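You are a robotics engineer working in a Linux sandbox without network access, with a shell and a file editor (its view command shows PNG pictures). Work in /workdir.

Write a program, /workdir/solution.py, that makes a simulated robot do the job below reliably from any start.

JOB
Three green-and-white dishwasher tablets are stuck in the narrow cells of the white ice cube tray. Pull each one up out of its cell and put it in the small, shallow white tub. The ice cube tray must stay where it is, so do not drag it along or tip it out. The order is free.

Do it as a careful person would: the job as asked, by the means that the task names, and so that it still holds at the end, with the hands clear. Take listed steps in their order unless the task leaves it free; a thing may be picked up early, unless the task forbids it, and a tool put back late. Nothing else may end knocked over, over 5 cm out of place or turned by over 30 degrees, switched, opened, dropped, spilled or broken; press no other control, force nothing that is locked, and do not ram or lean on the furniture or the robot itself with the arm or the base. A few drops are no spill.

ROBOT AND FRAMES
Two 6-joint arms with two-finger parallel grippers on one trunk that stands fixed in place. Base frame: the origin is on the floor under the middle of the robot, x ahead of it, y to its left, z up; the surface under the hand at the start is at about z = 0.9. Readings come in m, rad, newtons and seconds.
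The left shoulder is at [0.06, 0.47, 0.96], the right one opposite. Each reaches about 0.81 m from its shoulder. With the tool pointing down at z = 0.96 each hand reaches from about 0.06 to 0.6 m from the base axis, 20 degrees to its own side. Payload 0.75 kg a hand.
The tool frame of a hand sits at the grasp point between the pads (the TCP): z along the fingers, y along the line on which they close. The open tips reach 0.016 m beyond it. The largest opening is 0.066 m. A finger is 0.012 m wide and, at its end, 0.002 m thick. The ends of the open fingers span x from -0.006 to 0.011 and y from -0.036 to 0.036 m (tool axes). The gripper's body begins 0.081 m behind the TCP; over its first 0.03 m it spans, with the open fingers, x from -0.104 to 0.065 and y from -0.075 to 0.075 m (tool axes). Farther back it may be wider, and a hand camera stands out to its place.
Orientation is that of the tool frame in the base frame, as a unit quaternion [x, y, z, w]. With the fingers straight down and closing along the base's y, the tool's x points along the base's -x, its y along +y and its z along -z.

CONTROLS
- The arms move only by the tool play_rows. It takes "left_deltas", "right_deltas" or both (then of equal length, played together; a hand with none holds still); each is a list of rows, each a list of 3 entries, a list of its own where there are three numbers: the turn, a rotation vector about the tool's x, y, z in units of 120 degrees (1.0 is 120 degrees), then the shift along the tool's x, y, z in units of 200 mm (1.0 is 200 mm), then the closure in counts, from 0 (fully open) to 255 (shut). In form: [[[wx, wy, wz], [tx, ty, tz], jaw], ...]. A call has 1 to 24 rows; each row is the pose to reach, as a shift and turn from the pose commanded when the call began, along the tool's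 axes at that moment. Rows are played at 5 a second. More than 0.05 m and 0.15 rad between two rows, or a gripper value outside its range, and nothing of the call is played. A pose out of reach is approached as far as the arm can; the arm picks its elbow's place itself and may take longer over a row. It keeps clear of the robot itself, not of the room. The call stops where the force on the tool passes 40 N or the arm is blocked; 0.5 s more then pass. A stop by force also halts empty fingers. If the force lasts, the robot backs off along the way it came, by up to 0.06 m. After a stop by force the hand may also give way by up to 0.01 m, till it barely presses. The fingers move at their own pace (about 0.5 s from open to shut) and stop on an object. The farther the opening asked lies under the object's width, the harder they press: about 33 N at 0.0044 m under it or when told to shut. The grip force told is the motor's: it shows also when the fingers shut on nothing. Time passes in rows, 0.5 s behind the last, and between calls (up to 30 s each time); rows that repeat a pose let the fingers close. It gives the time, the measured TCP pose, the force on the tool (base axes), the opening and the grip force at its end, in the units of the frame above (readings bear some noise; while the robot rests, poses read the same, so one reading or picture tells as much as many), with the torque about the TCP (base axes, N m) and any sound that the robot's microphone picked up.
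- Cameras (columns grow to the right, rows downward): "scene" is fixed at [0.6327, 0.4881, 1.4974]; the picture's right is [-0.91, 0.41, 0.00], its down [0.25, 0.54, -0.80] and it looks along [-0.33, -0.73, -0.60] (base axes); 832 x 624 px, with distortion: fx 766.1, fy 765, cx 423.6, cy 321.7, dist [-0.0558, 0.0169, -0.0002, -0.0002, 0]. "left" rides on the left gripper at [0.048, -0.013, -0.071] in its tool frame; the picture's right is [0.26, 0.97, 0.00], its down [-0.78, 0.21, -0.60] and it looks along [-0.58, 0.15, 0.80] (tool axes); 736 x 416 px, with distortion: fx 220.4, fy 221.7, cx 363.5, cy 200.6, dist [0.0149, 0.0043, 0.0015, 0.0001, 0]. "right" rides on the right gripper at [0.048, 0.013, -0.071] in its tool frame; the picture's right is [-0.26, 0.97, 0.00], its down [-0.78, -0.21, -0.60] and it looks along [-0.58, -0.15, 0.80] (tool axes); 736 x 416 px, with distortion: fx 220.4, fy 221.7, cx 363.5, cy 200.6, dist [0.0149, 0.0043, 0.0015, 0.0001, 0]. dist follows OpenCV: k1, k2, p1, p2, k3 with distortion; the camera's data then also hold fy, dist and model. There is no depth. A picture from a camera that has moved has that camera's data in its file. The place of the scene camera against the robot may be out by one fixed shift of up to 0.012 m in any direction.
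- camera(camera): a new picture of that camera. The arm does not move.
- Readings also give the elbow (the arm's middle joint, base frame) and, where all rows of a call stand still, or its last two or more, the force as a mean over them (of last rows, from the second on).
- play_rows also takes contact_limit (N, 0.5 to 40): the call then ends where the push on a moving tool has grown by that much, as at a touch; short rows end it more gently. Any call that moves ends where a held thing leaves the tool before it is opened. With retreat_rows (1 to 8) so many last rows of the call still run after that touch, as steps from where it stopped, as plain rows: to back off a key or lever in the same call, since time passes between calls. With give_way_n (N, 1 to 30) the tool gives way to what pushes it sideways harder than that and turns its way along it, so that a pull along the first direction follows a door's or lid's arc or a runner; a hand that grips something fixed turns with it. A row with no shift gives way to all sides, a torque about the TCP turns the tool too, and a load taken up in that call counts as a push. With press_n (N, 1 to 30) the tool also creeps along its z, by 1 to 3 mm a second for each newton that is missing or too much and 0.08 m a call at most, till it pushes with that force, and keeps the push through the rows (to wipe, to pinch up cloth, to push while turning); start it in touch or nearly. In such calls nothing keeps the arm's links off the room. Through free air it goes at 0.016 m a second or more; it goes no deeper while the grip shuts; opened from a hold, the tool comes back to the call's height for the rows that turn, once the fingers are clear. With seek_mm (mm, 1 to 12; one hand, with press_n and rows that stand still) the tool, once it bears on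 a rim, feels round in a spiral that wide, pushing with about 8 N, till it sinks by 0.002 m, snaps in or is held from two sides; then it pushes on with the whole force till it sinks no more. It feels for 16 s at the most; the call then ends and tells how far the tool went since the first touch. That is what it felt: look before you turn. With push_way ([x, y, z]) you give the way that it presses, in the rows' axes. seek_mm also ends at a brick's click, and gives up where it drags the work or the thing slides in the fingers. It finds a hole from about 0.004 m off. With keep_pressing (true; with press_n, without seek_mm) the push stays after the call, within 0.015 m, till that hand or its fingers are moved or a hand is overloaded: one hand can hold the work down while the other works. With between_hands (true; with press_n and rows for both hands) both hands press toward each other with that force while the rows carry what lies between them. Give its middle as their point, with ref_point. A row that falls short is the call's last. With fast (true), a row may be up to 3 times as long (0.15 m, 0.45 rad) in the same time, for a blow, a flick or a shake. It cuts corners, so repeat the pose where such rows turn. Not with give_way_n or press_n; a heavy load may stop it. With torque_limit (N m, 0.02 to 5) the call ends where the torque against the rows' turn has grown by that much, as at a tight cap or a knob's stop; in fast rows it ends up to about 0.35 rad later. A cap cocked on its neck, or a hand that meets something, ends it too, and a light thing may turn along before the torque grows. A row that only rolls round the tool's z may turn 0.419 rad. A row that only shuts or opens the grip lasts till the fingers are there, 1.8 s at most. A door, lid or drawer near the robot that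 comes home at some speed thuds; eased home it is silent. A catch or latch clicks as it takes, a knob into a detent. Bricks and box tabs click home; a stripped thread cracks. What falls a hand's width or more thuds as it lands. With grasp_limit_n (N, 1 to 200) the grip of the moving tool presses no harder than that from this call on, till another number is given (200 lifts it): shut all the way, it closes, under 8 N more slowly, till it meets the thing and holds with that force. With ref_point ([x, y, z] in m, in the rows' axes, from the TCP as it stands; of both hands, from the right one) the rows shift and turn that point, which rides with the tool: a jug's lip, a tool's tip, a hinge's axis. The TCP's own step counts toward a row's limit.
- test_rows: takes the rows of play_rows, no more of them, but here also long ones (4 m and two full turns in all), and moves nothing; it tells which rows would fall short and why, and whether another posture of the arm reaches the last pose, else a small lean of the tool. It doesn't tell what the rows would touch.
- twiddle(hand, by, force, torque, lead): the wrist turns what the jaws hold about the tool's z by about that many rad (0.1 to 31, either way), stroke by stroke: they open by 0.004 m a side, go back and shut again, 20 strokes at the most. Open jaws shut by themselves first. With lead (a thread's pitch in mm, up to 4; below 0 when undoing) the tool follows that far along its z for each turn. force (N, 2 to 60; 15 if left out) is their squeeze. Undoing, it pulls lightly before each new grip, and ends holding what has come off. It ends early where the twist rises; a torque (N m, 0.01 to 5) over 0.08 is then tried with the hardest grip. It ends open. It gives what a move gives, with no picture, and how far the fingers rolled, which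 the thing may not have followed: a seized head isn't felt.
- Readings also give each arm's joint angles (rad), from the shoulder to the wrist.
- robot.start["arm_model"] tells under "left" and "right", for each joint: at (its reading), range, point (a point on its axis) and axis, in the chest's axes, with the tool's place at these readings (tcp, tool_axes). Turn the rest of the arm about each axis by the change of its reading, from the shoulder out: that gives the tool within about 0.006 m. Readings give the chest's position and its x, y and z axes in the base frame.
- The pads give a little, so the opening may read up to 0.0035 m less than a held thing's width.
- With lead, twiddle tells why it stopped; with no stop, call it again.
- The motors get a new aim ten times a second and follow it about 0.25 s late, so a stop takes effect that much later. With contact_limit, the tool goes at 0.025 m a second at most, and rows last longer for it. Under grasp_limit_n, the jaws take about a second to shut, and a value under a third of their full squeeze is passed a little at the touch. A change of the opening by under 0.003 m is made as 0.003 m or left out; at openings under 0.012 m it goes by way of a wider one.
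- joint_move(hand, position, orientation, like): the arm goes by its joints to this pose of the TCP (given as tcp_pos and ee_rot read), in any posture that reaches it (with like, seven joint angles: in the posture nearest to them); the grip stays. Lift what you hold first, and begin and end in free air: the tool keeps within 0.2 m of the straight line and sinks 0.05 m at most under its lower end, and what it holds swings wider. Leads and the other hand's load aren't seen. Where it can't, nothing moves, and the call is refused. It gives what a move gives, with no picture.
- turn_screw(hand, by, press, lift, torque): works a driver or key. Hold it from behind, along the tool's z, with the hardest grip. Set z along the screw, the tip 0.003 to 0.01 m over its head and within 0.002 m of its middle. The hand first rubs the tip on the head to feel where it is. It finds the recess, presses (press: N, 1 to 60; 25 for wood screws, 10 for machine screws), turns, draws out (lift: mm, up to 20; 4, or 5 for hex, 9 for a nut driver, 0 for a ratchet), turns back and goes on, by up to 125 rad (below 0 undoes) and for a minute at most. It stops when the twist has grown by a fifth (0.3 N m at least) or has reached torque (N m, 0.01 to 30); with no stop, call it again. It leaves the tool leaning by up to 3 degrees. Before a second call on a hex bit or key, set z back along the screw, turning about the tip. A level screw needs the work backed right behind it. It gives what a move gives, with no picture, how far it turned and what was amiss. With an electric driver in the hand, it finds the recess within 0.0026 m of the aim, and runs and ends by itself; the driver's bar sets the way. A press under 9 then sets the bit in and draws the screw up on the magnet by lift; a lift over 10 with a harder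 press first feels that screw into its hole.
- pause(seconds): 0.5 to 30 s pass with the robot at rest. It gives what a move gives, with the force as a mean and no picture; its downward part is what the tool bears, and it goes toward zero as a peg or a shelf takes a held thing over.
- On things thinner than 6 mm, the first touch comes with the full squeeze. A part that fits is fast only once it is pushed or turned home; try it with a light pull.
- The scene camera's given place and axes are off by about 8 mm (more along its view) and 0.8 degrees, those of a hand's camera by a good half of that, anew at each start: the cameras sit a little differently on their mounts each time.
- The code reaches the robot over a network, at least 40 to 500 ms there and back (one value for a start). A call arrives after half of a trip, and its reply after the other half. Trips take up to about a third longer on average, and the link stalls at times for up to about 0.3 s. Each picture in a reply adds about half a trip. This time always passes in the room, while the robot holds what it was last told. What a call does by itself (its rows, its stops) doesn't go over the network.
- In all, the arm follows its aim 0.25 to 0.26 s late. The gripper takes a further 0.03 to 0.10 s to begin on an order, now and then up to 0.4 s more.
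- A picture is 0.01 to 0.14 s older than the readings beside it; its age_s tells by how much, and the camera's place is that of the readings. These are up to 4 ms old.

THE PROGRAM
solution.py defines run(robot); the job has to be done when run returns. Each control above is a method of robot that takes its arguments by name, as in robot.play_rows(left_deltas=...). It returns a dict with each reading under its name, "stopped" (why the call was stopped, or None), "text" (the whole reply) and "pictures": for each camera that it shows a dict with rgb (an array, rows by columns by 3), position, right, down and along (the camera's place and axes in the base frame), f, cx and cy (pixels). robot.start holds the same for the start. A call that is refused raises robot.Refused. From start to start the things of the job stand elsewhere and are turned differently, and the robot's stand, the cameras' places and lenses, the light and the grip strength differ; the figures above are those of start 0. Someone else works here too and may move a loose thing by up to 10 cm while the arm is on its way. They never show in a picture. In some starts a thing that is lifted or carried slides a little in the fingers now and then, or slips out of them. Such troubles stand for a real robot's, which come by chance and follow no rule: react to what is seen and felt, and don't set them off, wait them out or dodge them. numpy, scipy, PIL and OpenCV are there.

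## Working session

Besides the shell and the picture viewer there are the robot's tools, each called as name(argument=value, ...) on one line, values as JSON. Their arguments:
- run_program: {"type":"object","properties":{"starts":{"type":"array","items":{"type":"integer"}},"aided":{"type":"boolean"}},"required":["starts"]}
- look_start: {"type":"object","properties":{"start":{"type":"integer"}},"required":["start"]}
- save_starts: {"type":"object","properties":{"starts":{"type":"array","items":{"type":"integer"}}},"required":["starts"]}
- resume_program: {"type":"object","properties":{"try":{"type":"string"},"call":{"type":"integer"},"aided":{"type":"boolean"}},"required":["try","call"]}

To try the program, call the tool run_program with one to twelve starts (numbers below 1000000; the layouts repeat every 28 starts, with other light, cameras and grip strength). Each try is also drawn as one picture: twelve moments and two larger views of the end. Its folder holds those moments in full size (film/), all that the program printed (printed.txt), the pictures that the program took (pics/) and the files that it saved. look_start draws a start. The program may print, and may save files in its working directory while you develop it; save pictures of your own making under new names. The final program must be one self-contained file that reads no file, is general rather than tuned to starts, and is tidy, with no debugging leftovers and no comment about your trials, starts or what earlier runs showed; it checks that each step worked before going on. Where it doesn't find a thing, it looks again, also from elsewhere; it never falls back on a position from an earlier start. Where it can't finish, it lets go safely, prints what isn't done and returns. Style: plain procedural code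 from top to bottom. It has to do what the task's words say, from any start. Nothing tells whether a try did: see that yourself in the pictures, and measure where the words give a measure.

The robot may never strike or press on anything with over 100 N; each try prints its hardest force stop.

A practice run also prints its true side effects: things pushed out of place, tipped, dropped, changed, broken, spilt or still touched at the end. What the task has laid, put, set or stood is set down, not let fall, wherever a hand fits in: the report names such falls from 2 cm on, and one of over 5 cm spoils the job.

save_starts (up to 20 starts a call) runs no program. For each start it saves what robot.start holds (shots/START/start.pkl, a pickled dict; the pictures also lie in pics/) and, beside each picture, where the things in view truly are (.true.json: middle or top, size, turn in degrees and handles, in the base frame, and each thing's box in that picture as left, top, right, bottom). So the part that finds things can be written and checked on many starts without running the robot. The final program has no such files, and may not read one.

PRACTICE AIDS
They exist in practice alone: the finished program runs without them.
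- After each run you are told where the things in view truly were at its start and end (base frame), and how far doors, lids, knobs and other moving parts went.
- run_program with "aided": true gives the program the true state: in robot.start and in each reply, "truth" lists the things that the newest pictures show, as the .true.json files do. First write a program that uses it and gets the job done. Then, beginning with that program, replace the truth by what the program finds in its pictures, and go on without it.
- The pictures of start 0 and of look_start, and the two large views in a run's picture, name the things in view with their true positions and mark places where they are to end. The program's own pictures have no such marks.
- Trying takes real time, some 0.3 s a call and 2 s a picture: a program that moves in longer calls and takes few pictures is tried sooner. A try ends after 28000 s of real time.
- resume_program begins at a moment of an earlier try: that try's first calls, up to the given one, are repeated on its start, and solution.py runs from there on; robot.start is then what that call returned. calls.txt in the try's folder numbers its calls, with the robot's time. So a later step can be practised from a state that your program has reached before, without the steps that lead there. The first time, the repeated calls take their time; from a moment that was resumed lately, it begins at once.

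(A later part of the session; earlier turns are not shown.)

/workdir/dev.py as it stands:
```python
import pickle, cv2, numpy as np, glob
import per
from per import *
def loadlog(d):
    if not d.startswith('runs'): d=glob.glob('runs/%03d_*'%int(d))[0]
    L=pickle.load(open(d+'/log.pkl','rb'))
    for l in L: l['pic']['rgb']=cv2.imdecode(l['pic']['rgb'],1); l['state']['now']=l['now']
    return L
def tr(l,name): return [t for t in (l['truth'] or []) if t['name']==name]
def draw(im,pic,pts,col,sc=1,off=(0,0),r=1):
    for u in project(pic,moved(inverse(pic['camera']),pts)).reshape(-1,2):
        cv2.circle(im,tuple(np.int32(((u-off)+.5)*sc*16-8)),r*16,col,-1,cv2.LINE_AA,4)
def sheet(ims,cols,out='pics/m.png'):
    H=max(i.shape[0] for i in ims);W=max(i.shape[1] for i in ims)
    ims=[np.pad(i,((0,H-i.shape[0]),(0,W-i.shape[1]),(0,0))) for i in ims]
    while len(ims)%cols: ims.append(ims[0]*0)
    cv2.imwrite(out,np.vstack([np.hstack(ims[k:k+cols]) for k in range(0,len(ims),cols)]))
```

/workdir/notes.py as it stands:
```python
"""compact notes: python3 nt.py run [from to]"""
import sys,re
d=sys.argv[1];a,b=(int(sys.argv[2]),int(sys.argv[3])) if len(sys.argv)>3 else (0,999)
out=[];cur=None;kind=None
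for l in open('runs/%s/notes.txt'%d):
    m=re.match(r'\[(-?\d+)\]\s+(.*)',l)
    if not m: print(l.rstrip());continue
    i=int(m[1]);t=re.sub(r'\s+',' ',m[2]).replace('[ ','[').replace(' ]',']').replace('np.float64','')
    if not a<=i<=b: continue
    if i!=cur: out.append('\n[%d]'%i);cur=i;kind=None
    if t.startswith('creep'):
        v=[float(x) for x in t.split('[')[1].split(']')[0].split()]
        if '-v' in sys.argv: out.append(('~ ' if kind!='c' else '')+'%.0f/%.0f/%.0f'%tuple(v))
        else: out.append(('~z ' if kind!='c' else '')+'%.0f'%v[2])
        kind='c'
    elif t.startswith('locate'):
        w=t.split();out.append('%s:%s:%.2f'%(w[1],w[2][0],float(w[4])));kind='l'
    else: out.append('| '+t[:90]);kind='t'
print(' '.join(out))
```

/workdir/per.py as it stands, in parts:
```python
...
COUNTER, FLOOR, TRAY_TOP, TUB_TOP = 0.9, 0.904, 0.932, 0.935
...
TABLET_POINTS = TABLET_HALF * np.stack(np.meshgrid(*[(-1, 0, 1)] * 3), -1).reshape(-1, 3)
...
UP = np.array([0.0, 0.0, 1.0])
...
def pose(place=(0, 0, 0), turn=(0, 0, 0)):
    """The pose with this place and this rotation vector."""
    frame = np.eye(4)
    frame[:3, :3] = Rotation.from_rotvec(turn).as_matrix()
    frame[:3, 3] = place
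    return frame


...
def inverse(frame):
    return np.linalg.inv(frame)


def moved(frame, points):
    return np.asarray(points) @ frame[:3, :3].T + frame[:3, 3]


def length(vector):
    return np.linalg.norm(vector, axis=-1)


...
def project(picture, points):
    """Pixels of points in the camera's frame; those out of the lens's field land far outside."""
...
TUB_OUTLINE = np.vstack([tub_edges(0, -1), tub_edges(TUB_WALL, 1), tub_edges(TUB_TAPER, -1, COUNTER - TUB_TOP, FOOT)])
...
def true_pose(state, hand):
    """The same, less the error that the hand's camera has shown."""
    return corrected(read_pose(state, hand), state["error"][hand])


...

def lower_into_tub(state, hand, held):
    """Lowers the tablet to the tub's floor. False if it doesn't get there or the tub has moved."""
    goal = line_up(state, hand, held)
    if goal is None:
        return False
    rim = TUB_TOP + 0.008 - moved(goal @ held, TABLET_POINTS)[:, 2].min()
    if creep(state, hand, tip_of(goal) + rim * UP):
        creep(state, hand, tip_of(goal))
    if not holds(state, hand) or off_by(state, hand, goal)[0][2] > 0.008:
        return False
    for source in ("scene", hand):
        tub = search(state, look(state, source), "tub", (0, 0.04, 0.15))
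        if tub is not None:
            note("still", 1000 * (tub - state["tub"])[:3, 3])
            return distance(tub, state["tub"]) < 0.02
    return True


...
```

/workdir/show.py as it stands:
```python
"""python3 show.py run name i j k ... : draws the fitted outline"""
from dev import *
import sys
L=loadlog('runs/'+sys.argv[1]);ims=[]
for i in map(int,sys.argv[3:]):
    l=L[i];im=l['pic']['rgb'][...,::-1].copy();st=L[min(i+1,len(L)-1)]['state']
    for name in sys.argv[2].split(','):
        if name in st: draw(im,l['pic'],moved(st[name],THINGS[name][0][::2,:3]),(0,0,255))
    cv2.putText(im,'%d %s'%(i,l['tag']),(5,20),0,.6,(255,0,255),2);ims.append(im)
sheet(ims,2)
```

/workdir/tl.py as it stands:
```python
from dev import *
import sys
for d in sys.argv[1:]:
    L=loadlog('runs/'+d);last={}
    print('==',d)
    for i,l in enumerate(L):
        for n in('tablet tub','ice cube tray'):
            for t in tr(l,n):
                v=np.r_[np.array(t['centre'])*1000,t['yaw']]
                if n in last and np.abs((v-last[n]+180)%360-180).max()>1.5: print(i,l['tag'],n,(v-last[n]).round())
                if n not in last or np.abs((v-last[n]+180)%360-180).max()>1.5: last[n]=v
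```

run_program(starts=[3,4,10,12,13,14,15,16], aided=true)

```text
start 3: the program ran to its end; ended at 322 s after 322 calls; force stops 0; side effects: tablet tub was pushed out of place; picture: runs/011_start3/film.png
truly, at the start (base frame, m): dishwasher tablet middle [0.308, -0.134, 0.922], turned 22.0 degrees; tablet tub middle [0.541, -0.072, 0.917], turned -174.0 degrees; dishwasher tablet middle [0.35, -0.075, 0.922], turned 29.0 degrees; dishwasher tablet middle [0.39, -0.021, 0.922], turned 21.0 degrees; ice cube tray middle [0.337, -0.062, 0.916], turned 54.0 degrees; egg cup middle [0.37, 0.25, 0.931], turned -90.0 degrees; hob power key middle [0.304, -0.42, 0.906], slid to -0.0 (shut 0.0, open 0.002); hob minus key middle [0.304, -0.46, 0.906], slid to -0.0 (shut 0.0, open 0.002); hob plus key middle [0.304, -0.5, 0.906], slid to -0.0 (shut 0.0, open 0.002); kettle lid middle [0.628, 0.284, 1.078], turned -104.0 degrees; kettle switch middle [0.64, 0.166, 0.938], turned to -0.0 degrees (shut 0.0, open 14.0); kettle middle [0.63, 0.294, 1.039], turned -104.0 degrees; saucepan lid middle [0.685, -0.335, 1.021], turned -115.0 degrees; hob one zone key middle [0.304, -0.56, 0.906], slid to -0.0 (shut 0.0, open 0.002); top narrow drawer middle [0.487, -0.034, 0.739], slid to 0.0 (shut 0.0, open 0.4); cream dishwasher programme dial middle [0.257, 0.305, 0.739], turned to 90.0 degrees (shut 0.0, open 135.0)
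truly, at the end (base frame, m): dishwasher tablet middle [0.436, -0.097, 0.922], turned 128.0 degrees; tablet tub middle [0.469, -0.108, 0.917], turned -170.0 degrees; dishwasher tablet middle [0.463, -0.085, 0.922], turned 131.0 degrees; dishwasher tablet middle [0.491, -0.12, 0.922], turned 53.0 degrees; ice cube tray middle [0.336, -0.063, 0.916], turned 54.0 degrees; egg cup middle [0.37, 0.25, 0.931], turned -90.0 degrees; hob power key middle [0.304, -0.42, 0.906], slid to -0.0 (shut 0.0, open 0.002); hob minus key middle [0.304, -0.46, 0.906], slid to -0.0 (shut 0.0, open 0.002); hob plus key middle [0.304, -0.5, 0.906], slid to -0.0 (shut 0.0, open 0.002); cream dishwasher programme dial middle [0.257, 0.305, 0.739], turned to 90.0 degrees (shut 0.0, open 135.0); hob one zone key middle [0.304, -0.56, 0.906], slid to -0.0 (shut 0.0, open 0.002)
truly, parts that move: hob power key slides from 0 (shut) to 2 (open) mm: -0 at the start, -0 to -0 on the way, -0 at the end; hob minus key slides from 0 (shut) to 2 (open) mm: -0 at the start, -0 to -0 on the way, -0 at the end; hob plus key slides from 0 (shut) to 2 (open) mm: -0 at the start, -0 to -0 on the way, -0 at the end; kettle switch turns from 0 (shut) to 14 (open) degrees: -0 at the start, -0 to -0 on the way, -0 at the end; hob one zone key slides from 0 (shut) to 2 (open) mm: -0 at the start, -0 to -0 on the way, -0 at the end; top narrow drawer slides from 0 (shut) to 400 (open) mm: 0 at the start, 0 to 0 on the way, 0 at the end; cream dishwasher programme dial turns from 0 (shut) to 135 (open) degrees: 90 at the start, 90 to 90 on the way, 90 at the end; second narrow drawer slides from 0 (shut) to 400 (open) mm: 0 at the start, 0 to 0 on the way, 0 at the end
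All three tablets are in the tub.
pics 40 attempts 4 stops 0 cpu 30

start 4: the program ran to its end; ended at 178 s after 192 calls; force stops 0; side effects: none; picture: runs/011_start4/film.png
truly, at the start (base frame, m): dishwasher tablet middle [0.388, 0.062, 0.922], turned -121.0 degrees; tablet tub middle [0.586, -0.096, 0.917], turned -156.0 degrees; dishwasher tablet middle [0.383, -0.008, 0.922], turned -121.0 degrees; dishwasher tablet middle [0.377, -0.079, 0.922], turned -124.0 degrees; ice cube tray middle [0.4, -0.015, 0.916], turned -94.0 degrees; egg cup middle [0.37, 0.2, 0.931], turned -90.0 degrees; hob power key middle [0.304, -0.47, 0.906], slid to -0.0 (shut 0.0, open 0.002); kettle lid middle [0.628, 0.234, 1.078], turned -104.0 degrees; hob minus key middle [0.304, -0.51, 0.906], slid to -0.0 (shut 0.0, open 0.002); kettle middle [0.63, 0.244, 1.039], turned -104.0 degrees; kettle switch middle [0.64, 0.116, 0.938], turned to -0.0 degrees (shut 0.0, open 14.0); top narrow drawer middle [0.487, -0.083, 0.739], slid to 0.0 (shut 0.0, open 0.4); hob plus key middle [0.304, -0.55, 0.906], slid to -0.0 (shut 0.0, open 0.002); cream dishwasher programme dial middle [0.257, 0.255, 0.739], turned to 90.0 degrees (shut 0.0, open 135.0); saucepan lid middle [0.685, -0.385, 1.021], turned -115.0 degrees; kettle base middle [0.628, 0.234, 0.911], turned -104.0 degrees
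truly, at the end (base frame, m): dishwasher tablet middle [0.624, -0.095, 0.922], turned -143.0 degrees; tablet tub middle [0.586, -0.096, 0.917], turned -156.0 degrees; dishwasher tablet middle [0.558, -0.084, 0.922], turned -58.0 degrees; dishwasher tablet middle [0.578, -0.12, 0.922], turned -59.0 degrees; ice cube tray middle [0.397, -0.02, 0.916], turned -94.0 degrees; egg cup middle [0.37, 0.2, 0.931], turned -90.0 degrees; hob power key middle [0.304, -0.47, 0.906], slid to -0.0 (shut 0.0, open 0.002); cream dishwasher programme dial middle [0.257, 0.255, 0.739], turned to 90.0 degrees (shut 0.0, open 135.0); hob minus key middle [0.304, -0.51, 0.906], slid to -0.0 (shut 0.0, open 0.002); hob plus key middle [0.304, -0.55, 0.906], slid to -0.0 (shut 0.0, open 0.002)
truly, parts that move: hob power key slides from 0 (shut) to 2 (open) mm: -0 at the start, -0 to -0 on the way, -0 at the end; hob minus key slides from 0 (shut) to 2 (open) mm: -0 at the start, -0 to -0 on the way, -0 at the end; kettle switch turns from 0 (shut) to 14 (open) degrees: -0 at the start, -0 to -0 on the way, -0 at the end; top narrow drawer slides from 0 (shut) to 400 (open) mm: 0 at the start, 0 to 0 on the way, 0 at the end; hob plus key slides from 0 (shut) to 2 (open) mm: -0 at the start, -0 to -0 on the way, -0 at the end; cream dishwasher programme dial turns from 0 (shut) to 135 (open) degrees: 90 at the start, 90 to 90 on the way, 90 at the end; second narrow drawer slides from 0 (shut) to 400 (open) mm: 0 at the start, 0 to 0 on the way, 0 at the end
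All three tablets are in the tub.
pics 30 attempts 3 stops 0 cpu 19

start 10: the program ran to its end; ended at 488 s after 456 calls; force stops 0; side effects: tablet tub was pushed out of place; picture: runs/011_start10/film.png
truly, at the start (base frame, m): dishwasher tablet middle [0.408, -0.092, 0.922], turned 78.0 degrees; tablet tub middle [0.588, 0.066, 0.917], turned -98.0 degrees; dishwasher tablet middle [0.391, -0.024, 0.922], turned 78.0 degrees; dishwasher tablet middle [0.373, 0.045, 0.922], turned 75.0 degrees; ice cube tray middle [0.372, -0.023, 0.916], turned 104.0 degrees; egg cup middle [0.37, 0.25, 0.931], turned -90.0 degrees; hob power key middle [0.304, -0.42, 0.906], slid to -0.0 (shut 0.0, open 0.002); hob minus key middle [0.304, -0.46, 0.906], slid to -0.0 (shut 0.0, open 0.002); kettle lid middle [0.628, 0.284, 1.078], turned -104.0 degrees; hob plus key middle [0.304, -0.5, 0.906], slid to -0.0 (shut 0.0, open 0.002); kettle switch middle [0.64, 0.166, 0.938], turned to -0.0 degrees (shut 0.0, open 14.0); kettle middle [0.63, 0.294, 1.039], turned -104.0 degrees
truly, at the end (base frame, m): dishwasher tablet middle [0.485, -0.132, 0.913], turned -133.0 degrees; tablet tub middle [0.544, -0.022, 0.917], turned -98.0 degrees; dishwasher tablet middle [0.516, -0.06, 0.922], turned 177.0 degrees; dishwasher tablet middle [0.567, 0.0, 0.922], turned 56.0 degrees; ice cube tray middle [0.37, -0.022, 0.916], turned 104.0 degrees; egg cup middle [0.37, 0.25, 0.931], turned -90.0 degrees; hob power key middle [0.304, -0.42, 0.906], slid to -0.0 (shut 0.0, open 0.002); hob minus key middle [0.304, -0.46, 0.906], slid to -0.0 (shut 0.0, open 0.002); hob plus key middle [0.304, -0.5, 0.906], slid to -0.0 (shut 0.0, open 0.002); cream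 dishwasher programme dial middle [0.257, 0.305, 0.739], turned to 90.0 degrees (shut 0.0, open 135.0); hob one zone key middle [0.304, -0.56, 0.906], slid to -0.0 (shut 0.0, open 0.002)
truly, parts that move: hob power key slides from 0 (shut) to 2 (open) mm: -0 at the start, -0 to -0 on the way, -0 at the end; hob minus key slides from 0 (shut) to 2 (open) mm: -0 at the start, -0 to -0 on the way, -0 at the end; hob plus key slides from 0 (shut) to 2 (open) mm: -0 at the start, -0 to -0 on the way, -0 at the end; kettle switch turns from 0 (shut) to 14 (open) degrees: -0 at the start, -0 to -0 on the way, -0 at the end; hob one zone key slides from 0 (shut) to 2 (open) mm: -0 at the start, -0 to -0 on the way, -0 at the end; cream dishwasher programme dial turns from 0 (shut) to 135 (open) degrees: 90 at the start, 90 to 90 on the way, 90 at the end; top narrow drawer slides from 0 (shut) to 400 (open) mm: 0 at the start, 0 to 0 on the way, 0 at the end; second narrow drawer slides from 0 (shut) to 400 (open) mm: 0 at the start, 0 to 0 on the way, 0 at the end
Not done: 2 of 3 tablets are seen in the tub, 1 outside it.
pics 62 attempts 9 stops 0 cpu 50

start 12: the program ran to its end; ended at 197 s after 219 calls; force stops 0; side effects: none; picture: runs/011_start12/film.png
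truly, at the start (base frame, m): dishwasher tablet middle [0.423, -0.069, 0.922], turned 110.0 degrees; tablet tub middle [0.589, 0.018, 0.917], turned -94.0 degrees; dishwasher tablet middle [0.363, -0.032, 0.922], turned 110.0 degrees; dishwasher tablet middle [0.302, 0.004, 0.922], turned 122.0 degrees; ice cube tray middle [0.349, -0.045, 0.916], turned 149.0 degrees; egg cup middle [0.37, 0.25, 0.931], turned -90.0 degrees; hob power key middle [0.304, -0.42, 0.906], slid to -0.0 (shut 0.0, open 0.002); hob minus key middle [0.304, -0.46, 0.906], slid to -0.0 (shut 0.0, open 0.002); kettle lid middle [0.628, 0.284, 1.078], turned -104.0 degrees; kettle middle [0.631, 0.294, 1.039], turned -104.0 degrees; kettle switch middle [0.64, 0.166, 0.938], turned to -0.0 degrees (shut 0.0, open 14.0); cream dishwasher programme dial middle [0.257, 0.305, 0.739], turned to 90.0 degrees (shut 0.0, open 135.0); hob plus key middle [0.304, -0.5, 0.906], slid to -0.0 (shut 0.0, open 0.002)
truly, at the end (base frame, m): dishwasher tablet middle [0.565, -0.006, 0.917], turned -137.0 degrees; tablet tub middle [0.589, 0.018, 0.917], turned -94.0 degrees; dishwasher tablet middle [0.574, 0.033, 0.917], turned -132.0 degrees; dishwasher tablet middle [0.583, -0.017, 0.917], turned -137.0 degrees; ice cube tray middle [0.348, -0.046, 0.916], turned 149.0 degrees; egg cup middle [0.37, 0.25, 0.931], turned -90.0 degrees; cream dishwasher programme dial middle [0.257, 0.305, 0.739], turned to 90.0 degrees (shut 0.0, open 135.0)
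truly, parts that move: hob power key slides from 0 (shut) to 2 (open) mm: -0 at the start, -0 to -0 on the way, -0 at the end; hob minus key slides from 0 (shut) to 2 (open) mm: -0 at the start, -0 to -0 on the way, -0 at the end; kettle switch turns from 0 (shut) to 14 (open) degrees: -0 at the start, -0 to -0 on the way, -0 at the end; cream dishwasher programme dial turns from 0 (shut) to 135 (open) degrees: 90 at the start, 90 to 90 on the way, 90 at the end; hob plus key slides from 0 (shut) to 2 (open) mm: -0 at the start, -0 to -0 on the way, -0 at the end; hob one zone key slides from 0 (shut) to 2 (open) mm: -0 at the start, -0 to -0 on the way, -0 at the end; top narrow drawer slides from 0 (shut) to 400 (open) mm: 0 at the start, 0 to 0 on the way, 0 at the end; second narrow drawer slides from 0 (shut) to 400 (open) mm: 0 at the start, 0 to 0 on the way, 0 at the end
All three tablets are in the tub.
pics 34 attempts 3 stops 0 cpu 22

start 13: the program ran to its end; ended at 304 s after 265 calls; force stops 0; side effects: none; picture: runs/011_start13/film.png
truly, at the start (base frame, m): dishwasher tablet middle [0.384, -0.004, 0.922], turned -115.0 degrees; tablet tub middle [0.556, 0.013, 0.917], turned -178.0 degrees; dishwasher tablet middle [0.341, -0.061, 0.922], turned -115.0 degrees; dishwasher tablet middle [0.298, -0.116, 0.922], turned -120.0 degrees; ice cube tray middle [0.352, -0.076, 0.916], turned -128.0 degrees; egg cup middle [0.37, 0.25, 0.931], turned -90.0 degrees; hob power key middle [0.304, -0.42, 0.906], slid to -0.0 (shut 0.0, open 0.002); hob minus key middle [0.304, -0.46, 0.906], slid to -0.0 (shut 0.0, open 0.002); hob plus key middle [0.304, -0.5, 0.906], slid to -0.0 (shut 0.0, open 0.002); kettle lid middle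 [0.628, 0.284, 1.078], turned -104.0 degrees; kettle middle [0.63, 0.294, 1.039], turned -104.0 degrees; kettle switch middle [0.64, 0.166, 0.938], turned to -0.0 degrees (shut 0.0, open 14.0); hob one zone key middle [0.304, -0.56, 0.906], slid to -0.0 (shut 0.0, open 0.002); cream dishwasher programme dial middle [0.257, 0.305, 0.739], turned to 90.0 degrees (shut 0.0, open 135.0); saucepan lid middle [0.685, -0.335, 1.021], turned -115.0 degrees; kettle base middle [0.628, 0.284, 0.911], turned -104.0 degrees
truly, at the end (base frame, m): dishwasher tablet middle [0.562, -0.01, 0.922], turned -129.0 degrees; tablet tub middle [0.556, 0.013, 0.917], turned -178.0 degrees; dishwasher tablet middle [0.518, 0.012, 0.917], turned -134.0 degrees; dishwasher tablet middle [0.578, 0.012, 0.922], turned 149.0 degrees; ice cube tray middle [0.351, -0.077, 0.916], turned -128.0 degrees; egg cup middle [0.37, 0.25, 0.931], turned -90.0 degrees; hob power key middle [0.304, -0.42, 0.906], slid to -0.0 (shut 0.0, open 0.002); hob minus key middle [0.304, -0.46, 0.906], slid to -0.0 (shut 0.0, open 0.002); hob plus key middle [0.304, -0.5, 0.906], slid to -0.0 (shut 0.0, open 0.002); cream dishwasher programme dial middle [0.257, 0.305, 0.739], turned to 90.0 degrees (shut 0.0, open 135.0); hob one zone key middle [0.304, -0.56, 0.906], slid to -0.0 (shut 0.0, open 0.002)
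truly, parts that move: hob power key slides from 0 (shut) to 2 (open) mm: -0 at the start, -0 to -0 on the way, -0 at the end; hob minus key slides from 0 (shut) to 2 (open) mm: -0 at the start, -0 to -0 on the way, -0 at the end; hob plus key slides from 0 (shut) to 2 (open) mm: -0 at the start, -0 to -0 on the way, -0 at the end; kettle switch turns from 0 (shut) to 14 (open) degrees: -0 at the start, -0 to -0 on the way, -0 at the end; hob one zone key slides from 0 (shut) to 2 (open) mm: -0 at the start, -0 to -0 on the way, -0 at the end; cream dishwasher programme dial turns from 0 (shut) to 135 (open) degrees: 90 at the start, 90 to 90 on the way, 90 at the end; top narrow drawer slides from 0 (shut) to 400 (open) mm: 0 at the start, 0 to 0 on the way, 0 at the end; second narrow drawer slides from 0 (shut) to 400 (open) mm: 0 at the start, 0 to 0 on the way, 0 at the end
All three tablets are in the tub.
pics 57 attempts 7 stops 0 cpu 43

start 14: the program ran to its end; ended at 199 s after 211 calls; force stops 0; side effects: none; picture: runs/011_start14/film.png
truly, at the start (base frame, m): dishwasher tablet middle [0.276, -0.156, 0.922], turned -13.0 degrees; tablet tub middle [0.59, -0.039, 0.917], turned 69.0 degrees; dishwasher tablet middle [0.344, -0.15, 0.922], turned -5.0 degrees; dishwasher tablet middle [0.414, -0.141, 0.922], turned -5.0 degrees; ice cube tray middle [0.347, -0.131, 0.916], turned 7.0 degrees; hob power key middle [0.304, -0.47, 0.906], slid to -0.0 (shut 0.0, open 0.002); hob minus key middle [0.304, -0.51, 0.906], slid to -0.0 (shut 0.0, open 0.002); hob plus key middle [0.304, -0.55, 0.906], slid to -0.0 (shut 0.0, open 0.002); egg cup middle [0.37, 0.2, 0.931], turned -90.0 degrees; hob one zone key middle [0.304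, -0.61, 0.906], slid to -0.0 (shut 0.0, open 0.002); kettle lid middle [0.628, 0.234, 1.078], turned -104.0 degrees; saucepan lid middle [0.685, -0.385, 1.021], turned -115.0 degrees; kettle middle [0.631, 0.244, 1.039], turned -104.0 degrees; hob two zone key middle [0.304, -0.65, 0.906], slid to -0.0 (shut 0.0, open 0.002); saucepan middle [0.65, -0.46, 0.955], turned -115.0 degrees
truly, at the end (base frame, m): dishwasher tablet middle [0.583, -0.048, 0.922], turned -57.0 degrees; tablet tub middle [0.59, -0.039, 0.917], turned 69.0 degrees; dishwasher tablet middle [0.572, -0.026, 0.917], turned -140.0 degrees; dishwasher tablet middle [0.604, -0.055, 0.922], turned -56.0 degrees; ice cube tray middle [0.348, -0.133, 0.916], turned 7.0 degrees; egg cup middle [0.37, 0.2, 0.931], turned -90.0 degrees; hob power key middle [0.304, -0.47, 0.906], slid to -0.0 (shut 0.0, open 0.002); cream dishwasher programme dial middle [0.257, 0.255, 0.739], turned to 90.0 degrees (shut 0.0, open 135.0); hob minus key middle [0.304, -0.51, 0.906], slid to -0.0 (shut 0.0, open 0.002); hob plus key middle [0.304, -0.55, 0.906], slid to -0.0 (shut 0.0, open 0.002)
truly, parts that move: hob power key slides from 0 (shut) to 2 (open) mm: -0 at the start, -0 to -0 on the way, -0 at the end; hob minus key slides from 0 (shut) to 2 (open) mm: -0 at the start, -0 to -0 on the way, -0 at the end; hob plus key slides from 0 (shut) to 2 (open) mm: -0 at the start, -0 to -0 on the way, -0 at the end; hob one zone key slides from 0 (shut) to 2 (open) mm: -0 at the start, -0 to -0 on the way, -0 at the end; hob two zone key slides from 0 (shut) to 2 (open) mm: -0 at the start, -0 to -0 on the way, -0 at the end; kettle switch turns from 0 (shut) to 14 (open) degrees: -0 at the start, -0 to -0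 on the way, -0 at the end; cream dishwasher programme dial turns from 0 (shut) to 135 (open) degrees: 90 at the start, 90 to 90 on the way, 90 at the end
All three tablets are in the tub.
pics 31 attempts 3 stops 0 cpu 19

start 15: the program ran to its end; ended at 214 s after 234 calls; force stops 0; side effects: none; picture: runs/011_start15/film.png
truly, at the start (base frame, m): dishwasher tablet middle [0.384, -0.062, 0.922], turned 59.0 degrees; tablet tub middle [0.539, -0.079, 0.917], turned 86.0 degrees; dishwasher tablet middle [0.39, 0.008, 0.922], turned 58.0 degrees; dishwasher tablet middle [0.397, 0.078, 0.922], turned 56.0 degrees; ice cube tray middle [0.373, 0.015, 0.916], turned 85.0 degrees; egg cup middle [0.37, 0.2, 0.931], turned -90.0 degrees; kettle lid middle [0.628, 0.234, 1.078], turned -104.0 degrees; kettle middle [0.631, 0.244, 1.039], turned -104.0 degrees; hob power key middle [0.304, -0.47, 0.906], slid to -0.0 (shut 0.0, open 0.002); kettle switch middle [0.64, 0.116, 0.938], turned to -0.0 degrees (shut 0.0, open 14.0); cream dishwasher programme dial middle [0.257, 0.255, 0.739], turned to 90.0 degrees (shut 0.0, open 135.0); kettle base middle [0.628, 0.234, 0.911], turned -104.0 degrees; hob minus key middle [0.304, -0.51, 0.906], slid to -0.0 (shut 0.0, open 0.002); top narrow drawer middle [0.487, -0.084, 0.739], slid to 0.0 (shut 0.0, open 0.4)
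truly, at the end (base frame, m): dishwasher tablet middle [0.558, -0.103, 0.922], turned 133.0 degrees; tablet tub middle [0.539, -0.079, 0.917], turned 86.0 degrees; dishwasher tablet middle [0.524, -0.095, 0.922], turned 41.0 degrees; dishwasher tablet middle [0.524, -0.044, 0.917], turned 128.0 degrees; ice cube tray middle [0.371, 0.014, 0.916], turned 85.0 degrees; egg cup middle [0.37, 0.2, 0.931], turned -90.0 degrees; hob power key middle [0.304, -0.47, 0.906], slid to -0.0 (shut 0.0, open 0.002); hob minus key middle [0.304, -0.51, 0.906], slid to -0.0 (shut 0.0, open 0.002); cream dishwasher programme dial middle [0.257, 0.255, 0.739], turned to 90.0 degrees (shut 0.0, open 135.0); hob plus key middle [0.304, -0.55, 0.906], slid to -0.0 (shut 0.0, open 0.002)
truly, parts that move: hob power key slides from 0 (shut) to 2 (open) mm: -0 at the start, -0 to -0 on the way, -0 at the end; kettle switch turns from 0 (shut) to 14 (open) degrees: -0 at the start, -0 to -0 on the way, -0 at the end; cream dishwasher programme dial turns from 0 (shut) to 135 (open) degrees: 90 at the start, 90 to 90 on the way, 90 at the end; hob minus key slides from 0 (shut) to 2 (open) mm: -0 at the start, -0 to -0 on the way, -0 at the end; top narrow drawer slides from 0 (shut) to 400 (open) mm: 0 at the start, 0 to 0 on the way, 0 at the end; hob plus key slides from 0 (shut) to 2 (open) mm: -0 at the start, -0 to -0 on the way, -0 at the end; second narrow drawer slides from 0 (shut) to 400 (open) mm: 0 at the start, 0 to 0 on the way, 0 at the end
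All three tablets are in the tub.
pics 34 attempts 3 stops 0 cpu 20

start 16: the program ran to its end; ended at 209 s after 214 calls; force stops 0; side effects: none; picture: runs/011_start16/film.png
truly, at the start (base frame, m): dishwasher tablet middle [0.353, -0.141, 0.922], turned 47.0 degrees; tablet tub middle [0.548, 0.039, 0.917], turned 149.0 degrees; dishwasher tablet middle [0.373, -0.074, 0.922], turned 47.0 degrees; dishwasher tablet middle [0.395, -0.006, 0.922], turned 44.0 degrees; ice cube tray middle [0.358, -0.063, 0.916], turned 73.0 degrees; egg cup middle [0.37, 0.25, 0.931], turned -90.0 degrees; hob power key middle [0.304, -0.42, 0.906], slid to -0.0 (shut 0.0, open 0.002); hob minus key middle [0.304, -0.46, 0.906], slid to -0.0 (shut 0.0, open 0.002); hob plus key middle [0.304, -0.5, 0.906], slid to -0.0 (shut 0.0, open 0.002); kettle lid middle [0.628, 0.284, 1.078], turned -104.0 degrees; kettle switch middle [0.64, 0.166, 0.938], turned to -0.0 degrees (shut 0.0, open 14.0); kettle middle [0.63, 0.294, 1.039], turned -104.0 degrees; saucepan lid middle [0.685, -0.335, 1.021], turned -115.0 degrees; hob one zone key middle [0.304, -0.56, 0.906], slid to -0.0 (shut 0.0, open 0.002); cream dishwasher programme dial middle [0.257, 0.305, 0.739], turned to 90.0 degrees (shut 0.0, open 135.0); saucepan middle [0.65, -0.41, 0.955], turned -115.0 degrees
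truly, at the end (base frame, m): dishwasher tablet middle [0.556, 0.005, 0.917], turned -133.0 degrees; tablet tub middle [0.548, 0.039, 0.917], turned 149.0 degrees; dishwasher tablet middle [0.507, 0.034, 0.917], turned -131.0 degrees; dishwasher tablet middle [0.559, 0.054, 0.922], turned 42.0 degrees; ice cube tray middle [0.357, -0.064, 0.916], turned 73.0 degrees; egg cup middle [0.37, 0.25, 0.931], turned -90.0 degrees; hob power key middle [0.304, -0.42, 0.906], slid to -0.0 (shut 0.0, open 0.002); hob minus key middle [0.304, -0.46, 0.906], slid to -0.0 (shut 0.0, open 0.002); hob plus key middle [0.304, -0.5, 0.906], slid to -0.0 (shut 0.0, open 0.002); cream dishwasher programme dial middle [0.257, 0.305, 0.739], turned to 90.0 degrees (shut 0.0, open 135.0); hob one zone key middle [0.304, -0.56, 0.906], slid to -0.0 (shut 0.0, open 0.002)
truly, parts that move: hob power key slides from 0 (shut) to 2 (open) mm: -0 at the start, -0 to -0 on the way, -0 at the end; hob minus key slides from 0 (shut) to 2 (open) mm: -0 at the start, -0 to -0 on the way, -0 at the end; hob plus key slides from 0 (shut) to 2 (open) mm: -0 at the start, -0 to -0 on the way, -0 at the end; kettle switch turns from 0 (shut) to 14 (open) degrees: -0 at the start, -0 to -0 on the way, -0 at the end; hob one zone key slides from 0 (shut) to 2 (open) mm: -0 at the start, -0 to -0 on the way, -0 at the end; cream dishwasher programme dial turns from 0 (shut) to 135 (open) degrees: 90 at the start, 90 to 90 on the way, 90 at the end; top narrow drawer slides from 0 (shut) to 400 (open) mm: 0 at the start, 0 to 0 on the way, 0 at the end; second narrow drawer slides from 0 (shut) to 400 (open) mm: 0 at the start, 0 to 0 on the way, 0 at the end
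All three tablets are in the tub.
pics 33 attempts 3 stops 0 cpu 20
```

```bash
cd /workdir && python3 tl.py 011_start3 011_start10 011_start13; python3 notes.py 011_start3 0 32 | cut -c1-420; grep -h EXPO runs/011*/notes.txt | head -8
```

```text
== 011_start3
18 find_tub tablet tub [4. 0. 0. 0.]
20 survey tablet tub [-76. -36.   0.   4.]
== 011_start10
18 sight_tablet ice cube tray [-2.  1.  0.  0.]
35 survey tablet tub [-44. -88.   0.   0.]
== 011_start13

[0] tray:s:0.80 tub:s:0.67 | survey scene [True, True] 3 0 | attempt 0 right [355.6 -69.8 922.] [(0.58), (0.72), 0.5, (0.83), 0.5, (1.05)] | mount right 0.741 
[1] tray:r:0.95 | close 0 [-5.3 6.7 74.2] 1.16 0.015 | EXPO [111.3, 112.5, 120.2, 118.4] 
[2] tray:r:0.92 | close 1 [-1.9 2.2 25.1] 0.959 0.015 ~z -0 11 6 4 0 | EXPO [122.0, 119.4, 117.5, 119.3] 
[3] tray:r:0.90 | close 2 [0.2 -0.7 14.3] 1.48 0.015 ~z 14 12 9 9 7 2 1 1 -0 
[4] tray:r:0.82 | close 3 [0. 0.6 -0.2] 0.52 0.015 | shut 0.014 18.2 ~z -16 -16 -13 -8 -7 -3 -1 2 
[5] | lift [1.8 0.4 17.7] 0.896 [-0.3 -0.5 -0.] ~z -16 -15 -12 -9 -7 -3 -1 1 
[6] tub:r:0.78 tub:r:0.78 | release 21 [7. 13.8 595.8 15.3] 
[7] tub:r:0.78 tub:r:0.78 tub:r:0.78 | line [-2. 1. 58.2] 3.04 ~z 26 26 23 22 20 16 13 12 4 2 2 -2 30 29 23 22 18 15 10 5 5 3 1 
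[8] tub:s:0.47 tub:s:0.76 tub:s:0.76 | still [1.5 -18. 1.5] ~z -12 -13 -12 -7 -2 -1 0 | mount right 0.815 
[9] tub:r:0.82 | counted 1 1 
[10] tray:s:0.89 tub:s:0.77 tub:s:0.77 | survey scene [True, True] 2 1 | attempt 1 right [310. -133.8 922.] [(0.55), (0.72), 0.5, (1.05)] 
[11] tray:r:0.92 | close 0 [-6.4 -3.7 69.1] 1.53 0.015 
[12] tray:r:0.89 | close 1 [-1.1 2.8 38.6] 0.761 0.015 ~z -0 25 22 18 16 12 9 6 3 -0 
[13] tray:r:0.88 | close 2 [0.8 -0.9 14.2] 1.21 0.015 ~z 14 13 10 5 4 0 
[14] tray:r:0.88 | close 3 [-0.9 0.5 0.3] 2.51 0.015 | shut 0.014 18.4 ~z -16 -16 -13 -11 -7 -6 -5 -1 0 
[15] | lift [1.6 0.5 16.1] 0.855 [-0.2 -0.1 -0.2] ~z -16 -12 -10 -8 -3 -2 1 
[16] tub:r:0.88 | release 21 [7. 14.5 28.5 14.8] 
[17] tub:r:0.86 | line [1.1 0.3 45.2] 1.74 ~z 13 13 9 5 3 -1 31 28 27 27 27 27 26 26 26 
[18] tub:r:0.67 tub:r:0.67 | release 24 [7. 14.2 28.7 14.3] 
[19] tub:r:0.83 | line [-4.7 -4.6 64.6] 2.3 ~z 33 31 30 24 24 23 17 17 15 11 9 6 2 -3 29 28 27 27 27 27 26 26 26 | release 0 [7. 14. 149.8 21.5] ~z 38 35 33 29 26 24 21 17 17 14 11 7 6 2 -0 -12 -11 -9 -6 -4 0 
[20] tray:s:0.89 tub:s:0.28 tub:s:0.69 | survey scene [True, True] 2 1 | attempt 2 right [387. -167.2 918.] [(0.58), (0.61), 0.5, (1.43)] 
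[21] tray:r:1.01 tub:r:0.80 | close 0 [-9.2 2.1 84.5] 3.56 0.015 
[22] | close 1 [1. 0.8 43.6] 1.94 0.015 ~z -0 24 20 17 14 11 8 5 3 -1 
[23] | close 2 [-1. -0.7 19.2] 1.02 0.015 ~z 19 17 14 11 7 4 1 0 
[24] | close 3 [-0.2 -0.3 0.] 2.98 0.015 | shut 0.014 18.5 ~z -16 -16 -13 -8 -8 -5 -2 -0 
[25] tub:r:0.82 | release 0 [7. 12.7 35.9 8.7] 
[26] tub:r:0.93 | line [-4.2 0.7 60.4] 3.34 ~z 28 26 25 23 16 15 9 9 3 0 32 29 28 23 19 17 15 14 10 8 4 0 
[27] tub:s:0.52 tub:s:0.72 tub:s:0.72 | still [-0.5 0. 17.4] ~z -12 -12 -10 -6 -1 -1 
[28] tub:r:0.83 | counted 2 2 
[29] tray:s:0.90 tub:s:0.80 tub:s:0.80 | survey scene [True, True] 1 2 | attempt 3 right [390. -21.8 922.] [(0.55), 0.6] 
[30] tray:r:0.90 | close 0 [-6.5 3.9 69.7] 1.25 0.026 
[31] tray:r:0.86 | close 1 [-0.6 -1.6 24.2] 1.32 0.026 ~z -0 11 8 8 5 0 
[32] tray:r:0.84 | close 2 [-0.2 -0.2 13.5] 1.33 0.026 ~z 14 10 8 3 3 -0
[1] EXPO [128.3, 129.8, 131.8, 124.0]
[2] EXPO [131.7, 138.3, 143.9, 138.5]
[1] EXPO [104.4, 106.2, 102.2, 98.4]
[2] EXPO [100.8, 97.7, 104.8, 94.8]
[1] EXPO [93.2, 87.5, 86.9, 89.6]
[2] EXPO [83.1, 82.8, 94.0, 90.4]
[1] EXPO [119.4, 111.1, 110.9, 114.6]
[2] EXPO [115.9, 109.1, 109.1, 105.1]
```

```bash
cd /workdir && cat > e2e.py <<'EOF'
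"""estimated minus true place of the held tablet, in the tub's frame (mm, base axes)"""
from dev import *
import sys
def tp(t): return pose(t['centre'],np.radians(t['yaw'])*UP)
for d in sys.argv[1:]:
    L=loadlog('runs/'+d);o=d+':'
    for i,l in enumerate(L[:-1]):
        st=L[i+1]['state'];h=st.get('hand')
        if l['tag'] not in('find_tub','<genexpr>','lower_into_tub') or l['state'].get('held') is None: continue
        st=dict(st,now=l['now']);est=true_pose(st,h)@l['state']['held']
        tub=tr(l,'tablet tub');tabs=tr(l,'dishwasher tablet')
        if not tub or not tabs: o+=' %d:none'%i;continue
        rel=est[:3,3]-st['tub'][:3,3];c=np.array(tub[0]['centre'])*(1,1,0)+TUB_TOP*UP
        e=min((rel-(np.array(t['centre'])-c) for t in tabs),key=length)
        dy=(np.degrees(np.arctan2(st['tub'][1,0],st['tub'][0,0]))-tub[0]['yaw']+90)%180-90
        o+=' %s%d%s:%.0f/%.0f/%.0f(%.0f)'%('\n   ' if l['tag']=='find_tub' and l['cam']!='scene' else '',i,l['cam'][0],*(1000*e),dy)
    print(o.replace('\n   ',' |'))
EOF
python3 e2e.py 011_start{3,4,10,12,13,14,15,16}; python3 show.py 011_start3 tub 7 17 18 19 
```

```text
011_start3:  |6r:2/-1/-0(1) 7r:-1/-1/-0(1) 8s:-1/-1/0(1)  |16r:1/0/-0(1) 17r:-1/-0/0(1)  |18r:0/-0/-0(1) 19r:-0/-1/-0(1)  |25r:3/1/-1(1) 26r:1/1/-1(1) 27s:1/1/-1(1)  |35r:0/0/0(1) 36r:1/-0/-1(1) 37s:2/0/-1(1)
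011_start4:  |5r:-0/-3/3(3) 6r:-2/-2/0(3) 7s:-2/-2/1(3)  |15r:1/-1/2(4) 16r:2/0/0(3) 17s:2/-0/0(3)  |25r:0/-3/-0(3) 26r:-2/1/1(3) 27s:-3/1/1(3)
011_start10:  |6l:8/-4/-2(-0) 7s:3/2/-3(-1)  |8l:9/-2/3(-7) 9l:3/-1/2(-7) 10s:3/-3/2(-7) 11l:3/-3/2(-7)  |20l:-2/-0/1(-0) 21s:-10/10/1(-0)  |22l:-0/2/0(-7) 23l:5/-3/-2(-6) 24s:5/-4/-2(-6)  |31r:5/-0/3(0) 32r:1/1/1(-0)  |33r:-3/-4/-7(0) 34r:-2/-2/-9(-0)
011_start12:  |7r:2/1/3(-1) 8r:-0/0/1(-1) 9s:1/1/2(-1) 10r:1/1/2(-1)  |18r:-2/-7/5(-2) 19r:-1/-11/3(-3) 20s:-1/-10/3(-3)  |28r:-1/-0/2(-1) 29r:-1/-0/-0(-1) 30s:-1/-1/-0(-1) 31r:-0/-1/-0(-1)
011_start13:  |33r:1/1/-0(-2) 34r:1/-2/1(-1) 35s:1/-2/1(-1)  |43r:1/2/4(-1) 44r:0/-0/5(-1) 45s:1/-0/4(-1)  |52l:-2/0/-1(2) 53l:-1/2/-2(1) 54s:0/2/-1(1)
011_start14:  |6r:-1/-0/2(-0) 7r:-0/0/1(-1) 8s:-0/0/1(-1)  |16r:-1/-1/0(-0) 17r:-2/-2/-0(-0) 18s:-1/-1/0(-0)  |26r:0/1/1(-0) 27r:0/0/-0(-0) 28s:0/1/-0(-0)
011_start15:  |6r:1/0/5(2) 7r:1/1/2(1) 8s:-0/2/1(1)  |16l:-2/0/6(2) 17l:-2/2/2(3) 18s:1/2/2(3)  |29r:0/-2/4(2) 30r:1/0/4(1) 31s:1/1/4(1)
011_start16:  |7r:1/-1/5(-1) 8r:-1/0/2(-1) 9s:-0/0/3(-1)  |18r:1/-1/6(-1) 19r:1/-1/2(-1) 20s:1/-1/2(-1)  |27l:-1/-2/-1(3) 28l:-0/1/-2(2) 29s:1/1/-2(2) 30l:1/1/-2(2)
```

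View /workdir/pics/m.png

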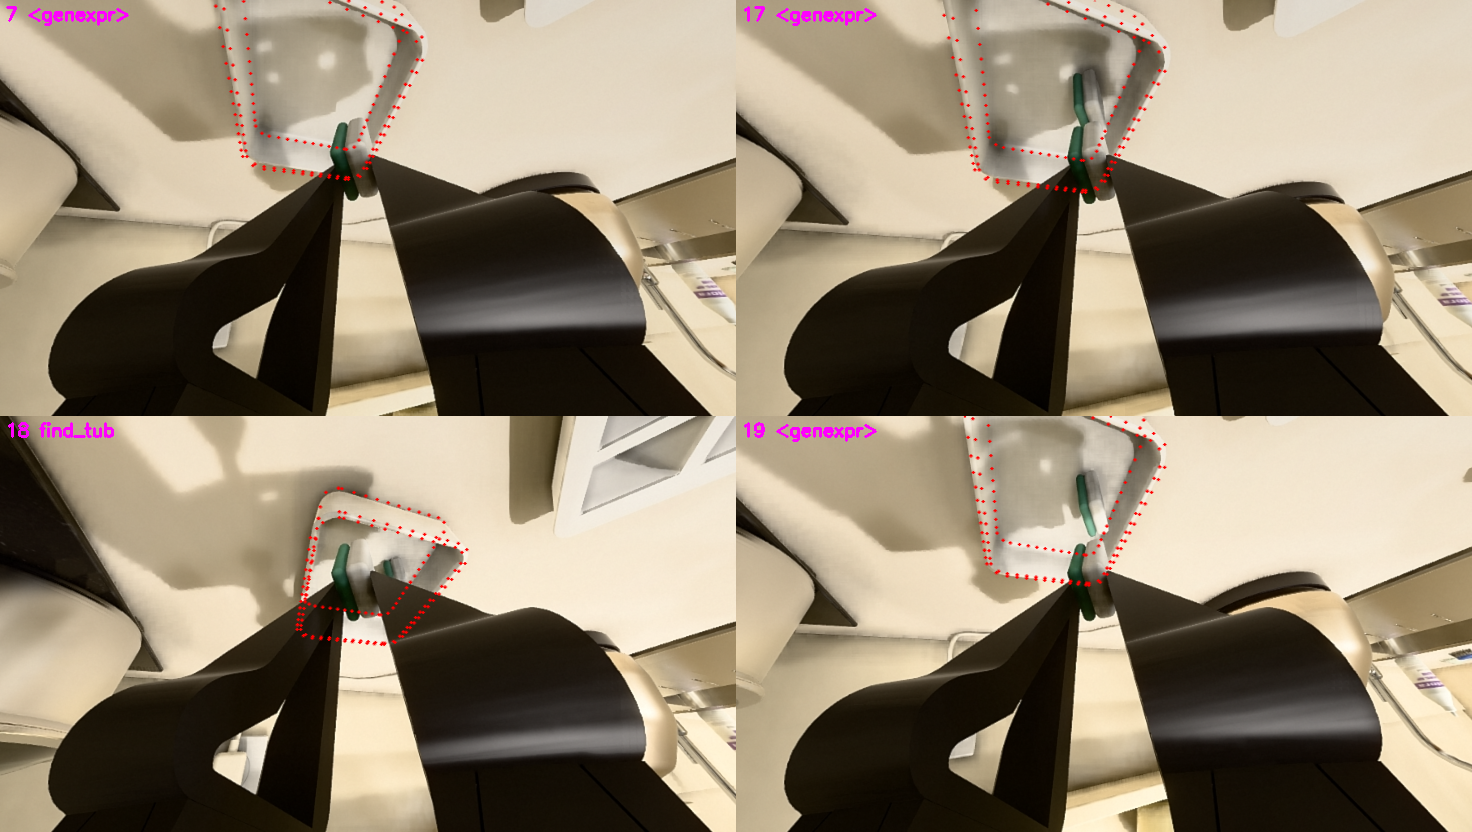

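```bash
cd /workdir && cat > intub.py <<'EOF'
from dev import *
import sys
for d in sys.argv[1:]:
    L=loadlog('runs/'+d);o=d+':'
    for i,l in enumerate(L[:-1]):
        st=L[i+1]['state']
        if l['tag'] not in('deliver','survey') or not st['in_tub']: continue
        tub=tr(l,'tablet tub');tabs=tr(l,'dishwasher tablet')
        if not tub or not tabs: continue
        c=np.array(tub[0]['centre']);rel=[np.array(t['centre'])-c for t in tabs]
        es=[min(length((st['tub'][:3,:3]@t[:3,3]-r)[:2]) for r in rel) for t in st['in_tub']]
        dy=(np.degrees(np.arctan2(st['tub'][1,0],st['tub'][0,0]))-tub[0]['yaw']+90)%180-90
        o+=' %d%s(%.0f):'%(i,l['cam'][0],dy)+','.join('%.0f'%(1000*e) for e in es)
    print(o)
EOF
python3 intub.py 011_start{3,4,10,12,13,14,15,16}; python3 - <<'EOF'
from dev import *
L=loadlog('runs/011_start3');ims=[]
for i in (0,8,10,20):
    l=L[i];st=L[i+1]['state'];p=l['pic'];c=project(p,moved(inverse(p['camera']),st['tub'][:3,3]))
    o=np.int32(c-(110,80));im=cv2.resize(p['rgb'][o[1]:o[1]+160,o[0]:o[0]+220,::-1],None,fx=3,fy=3,interpolation=cv2.INTER_CUBIC)
    draw(im,p,moved(st['tub'],TUB_OUTLINE[::3,:3]),(0,0,255),3,o)
    for t in st['in_tub']: draw(im,p,moved(st['tub']@t,TABLET_POINTS),(255,0,0),3,o)
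    ims.append(im)
sheet(ims,2)
EOF
```

```text
011_start3: 9r(1):0 10s(1):56 20s(1):57 28r(1):14,57 29s(1):56,9 38r(1):1,13,45
011_start4: 8r(3):9 9s(0):1 18r(3):1,9 19s(0):1,1 28r(3):4,9,1
011_start10: 12l(-7):3 13s(-0):1 25l(-8):47,3 26s(-1):56,1 35s(-1):0,2 39s(-1):0,2 43s(-1):1,2 47s(-1):0,2 53s(-1):1,2 57s(-1):17,2
011_start12: 11r(-1):7 12s(1):4 21r(-2):14,17 22s(1):3,1 32r(-1):3,10,10
011_start13: 36r(-1):6 37s(-1):1 46r(-1):6,9 47s(-1):1,1 55l(1):10,1,13
011_start14: 9r(-0):2 10s(-0):1 19r(-0):3,10 20s(0):1,1 29r(-0):7,3,11
011_start15: 9r(2):2 10s(-0):6 19l(2):16,2 20s(-0):7,1 32r(2):2,1,0
011_start16: 10r(-1):4 11s(-1):0 21r(-1):7,2 22s(-1):1,1 31l(2):1,1,1
```

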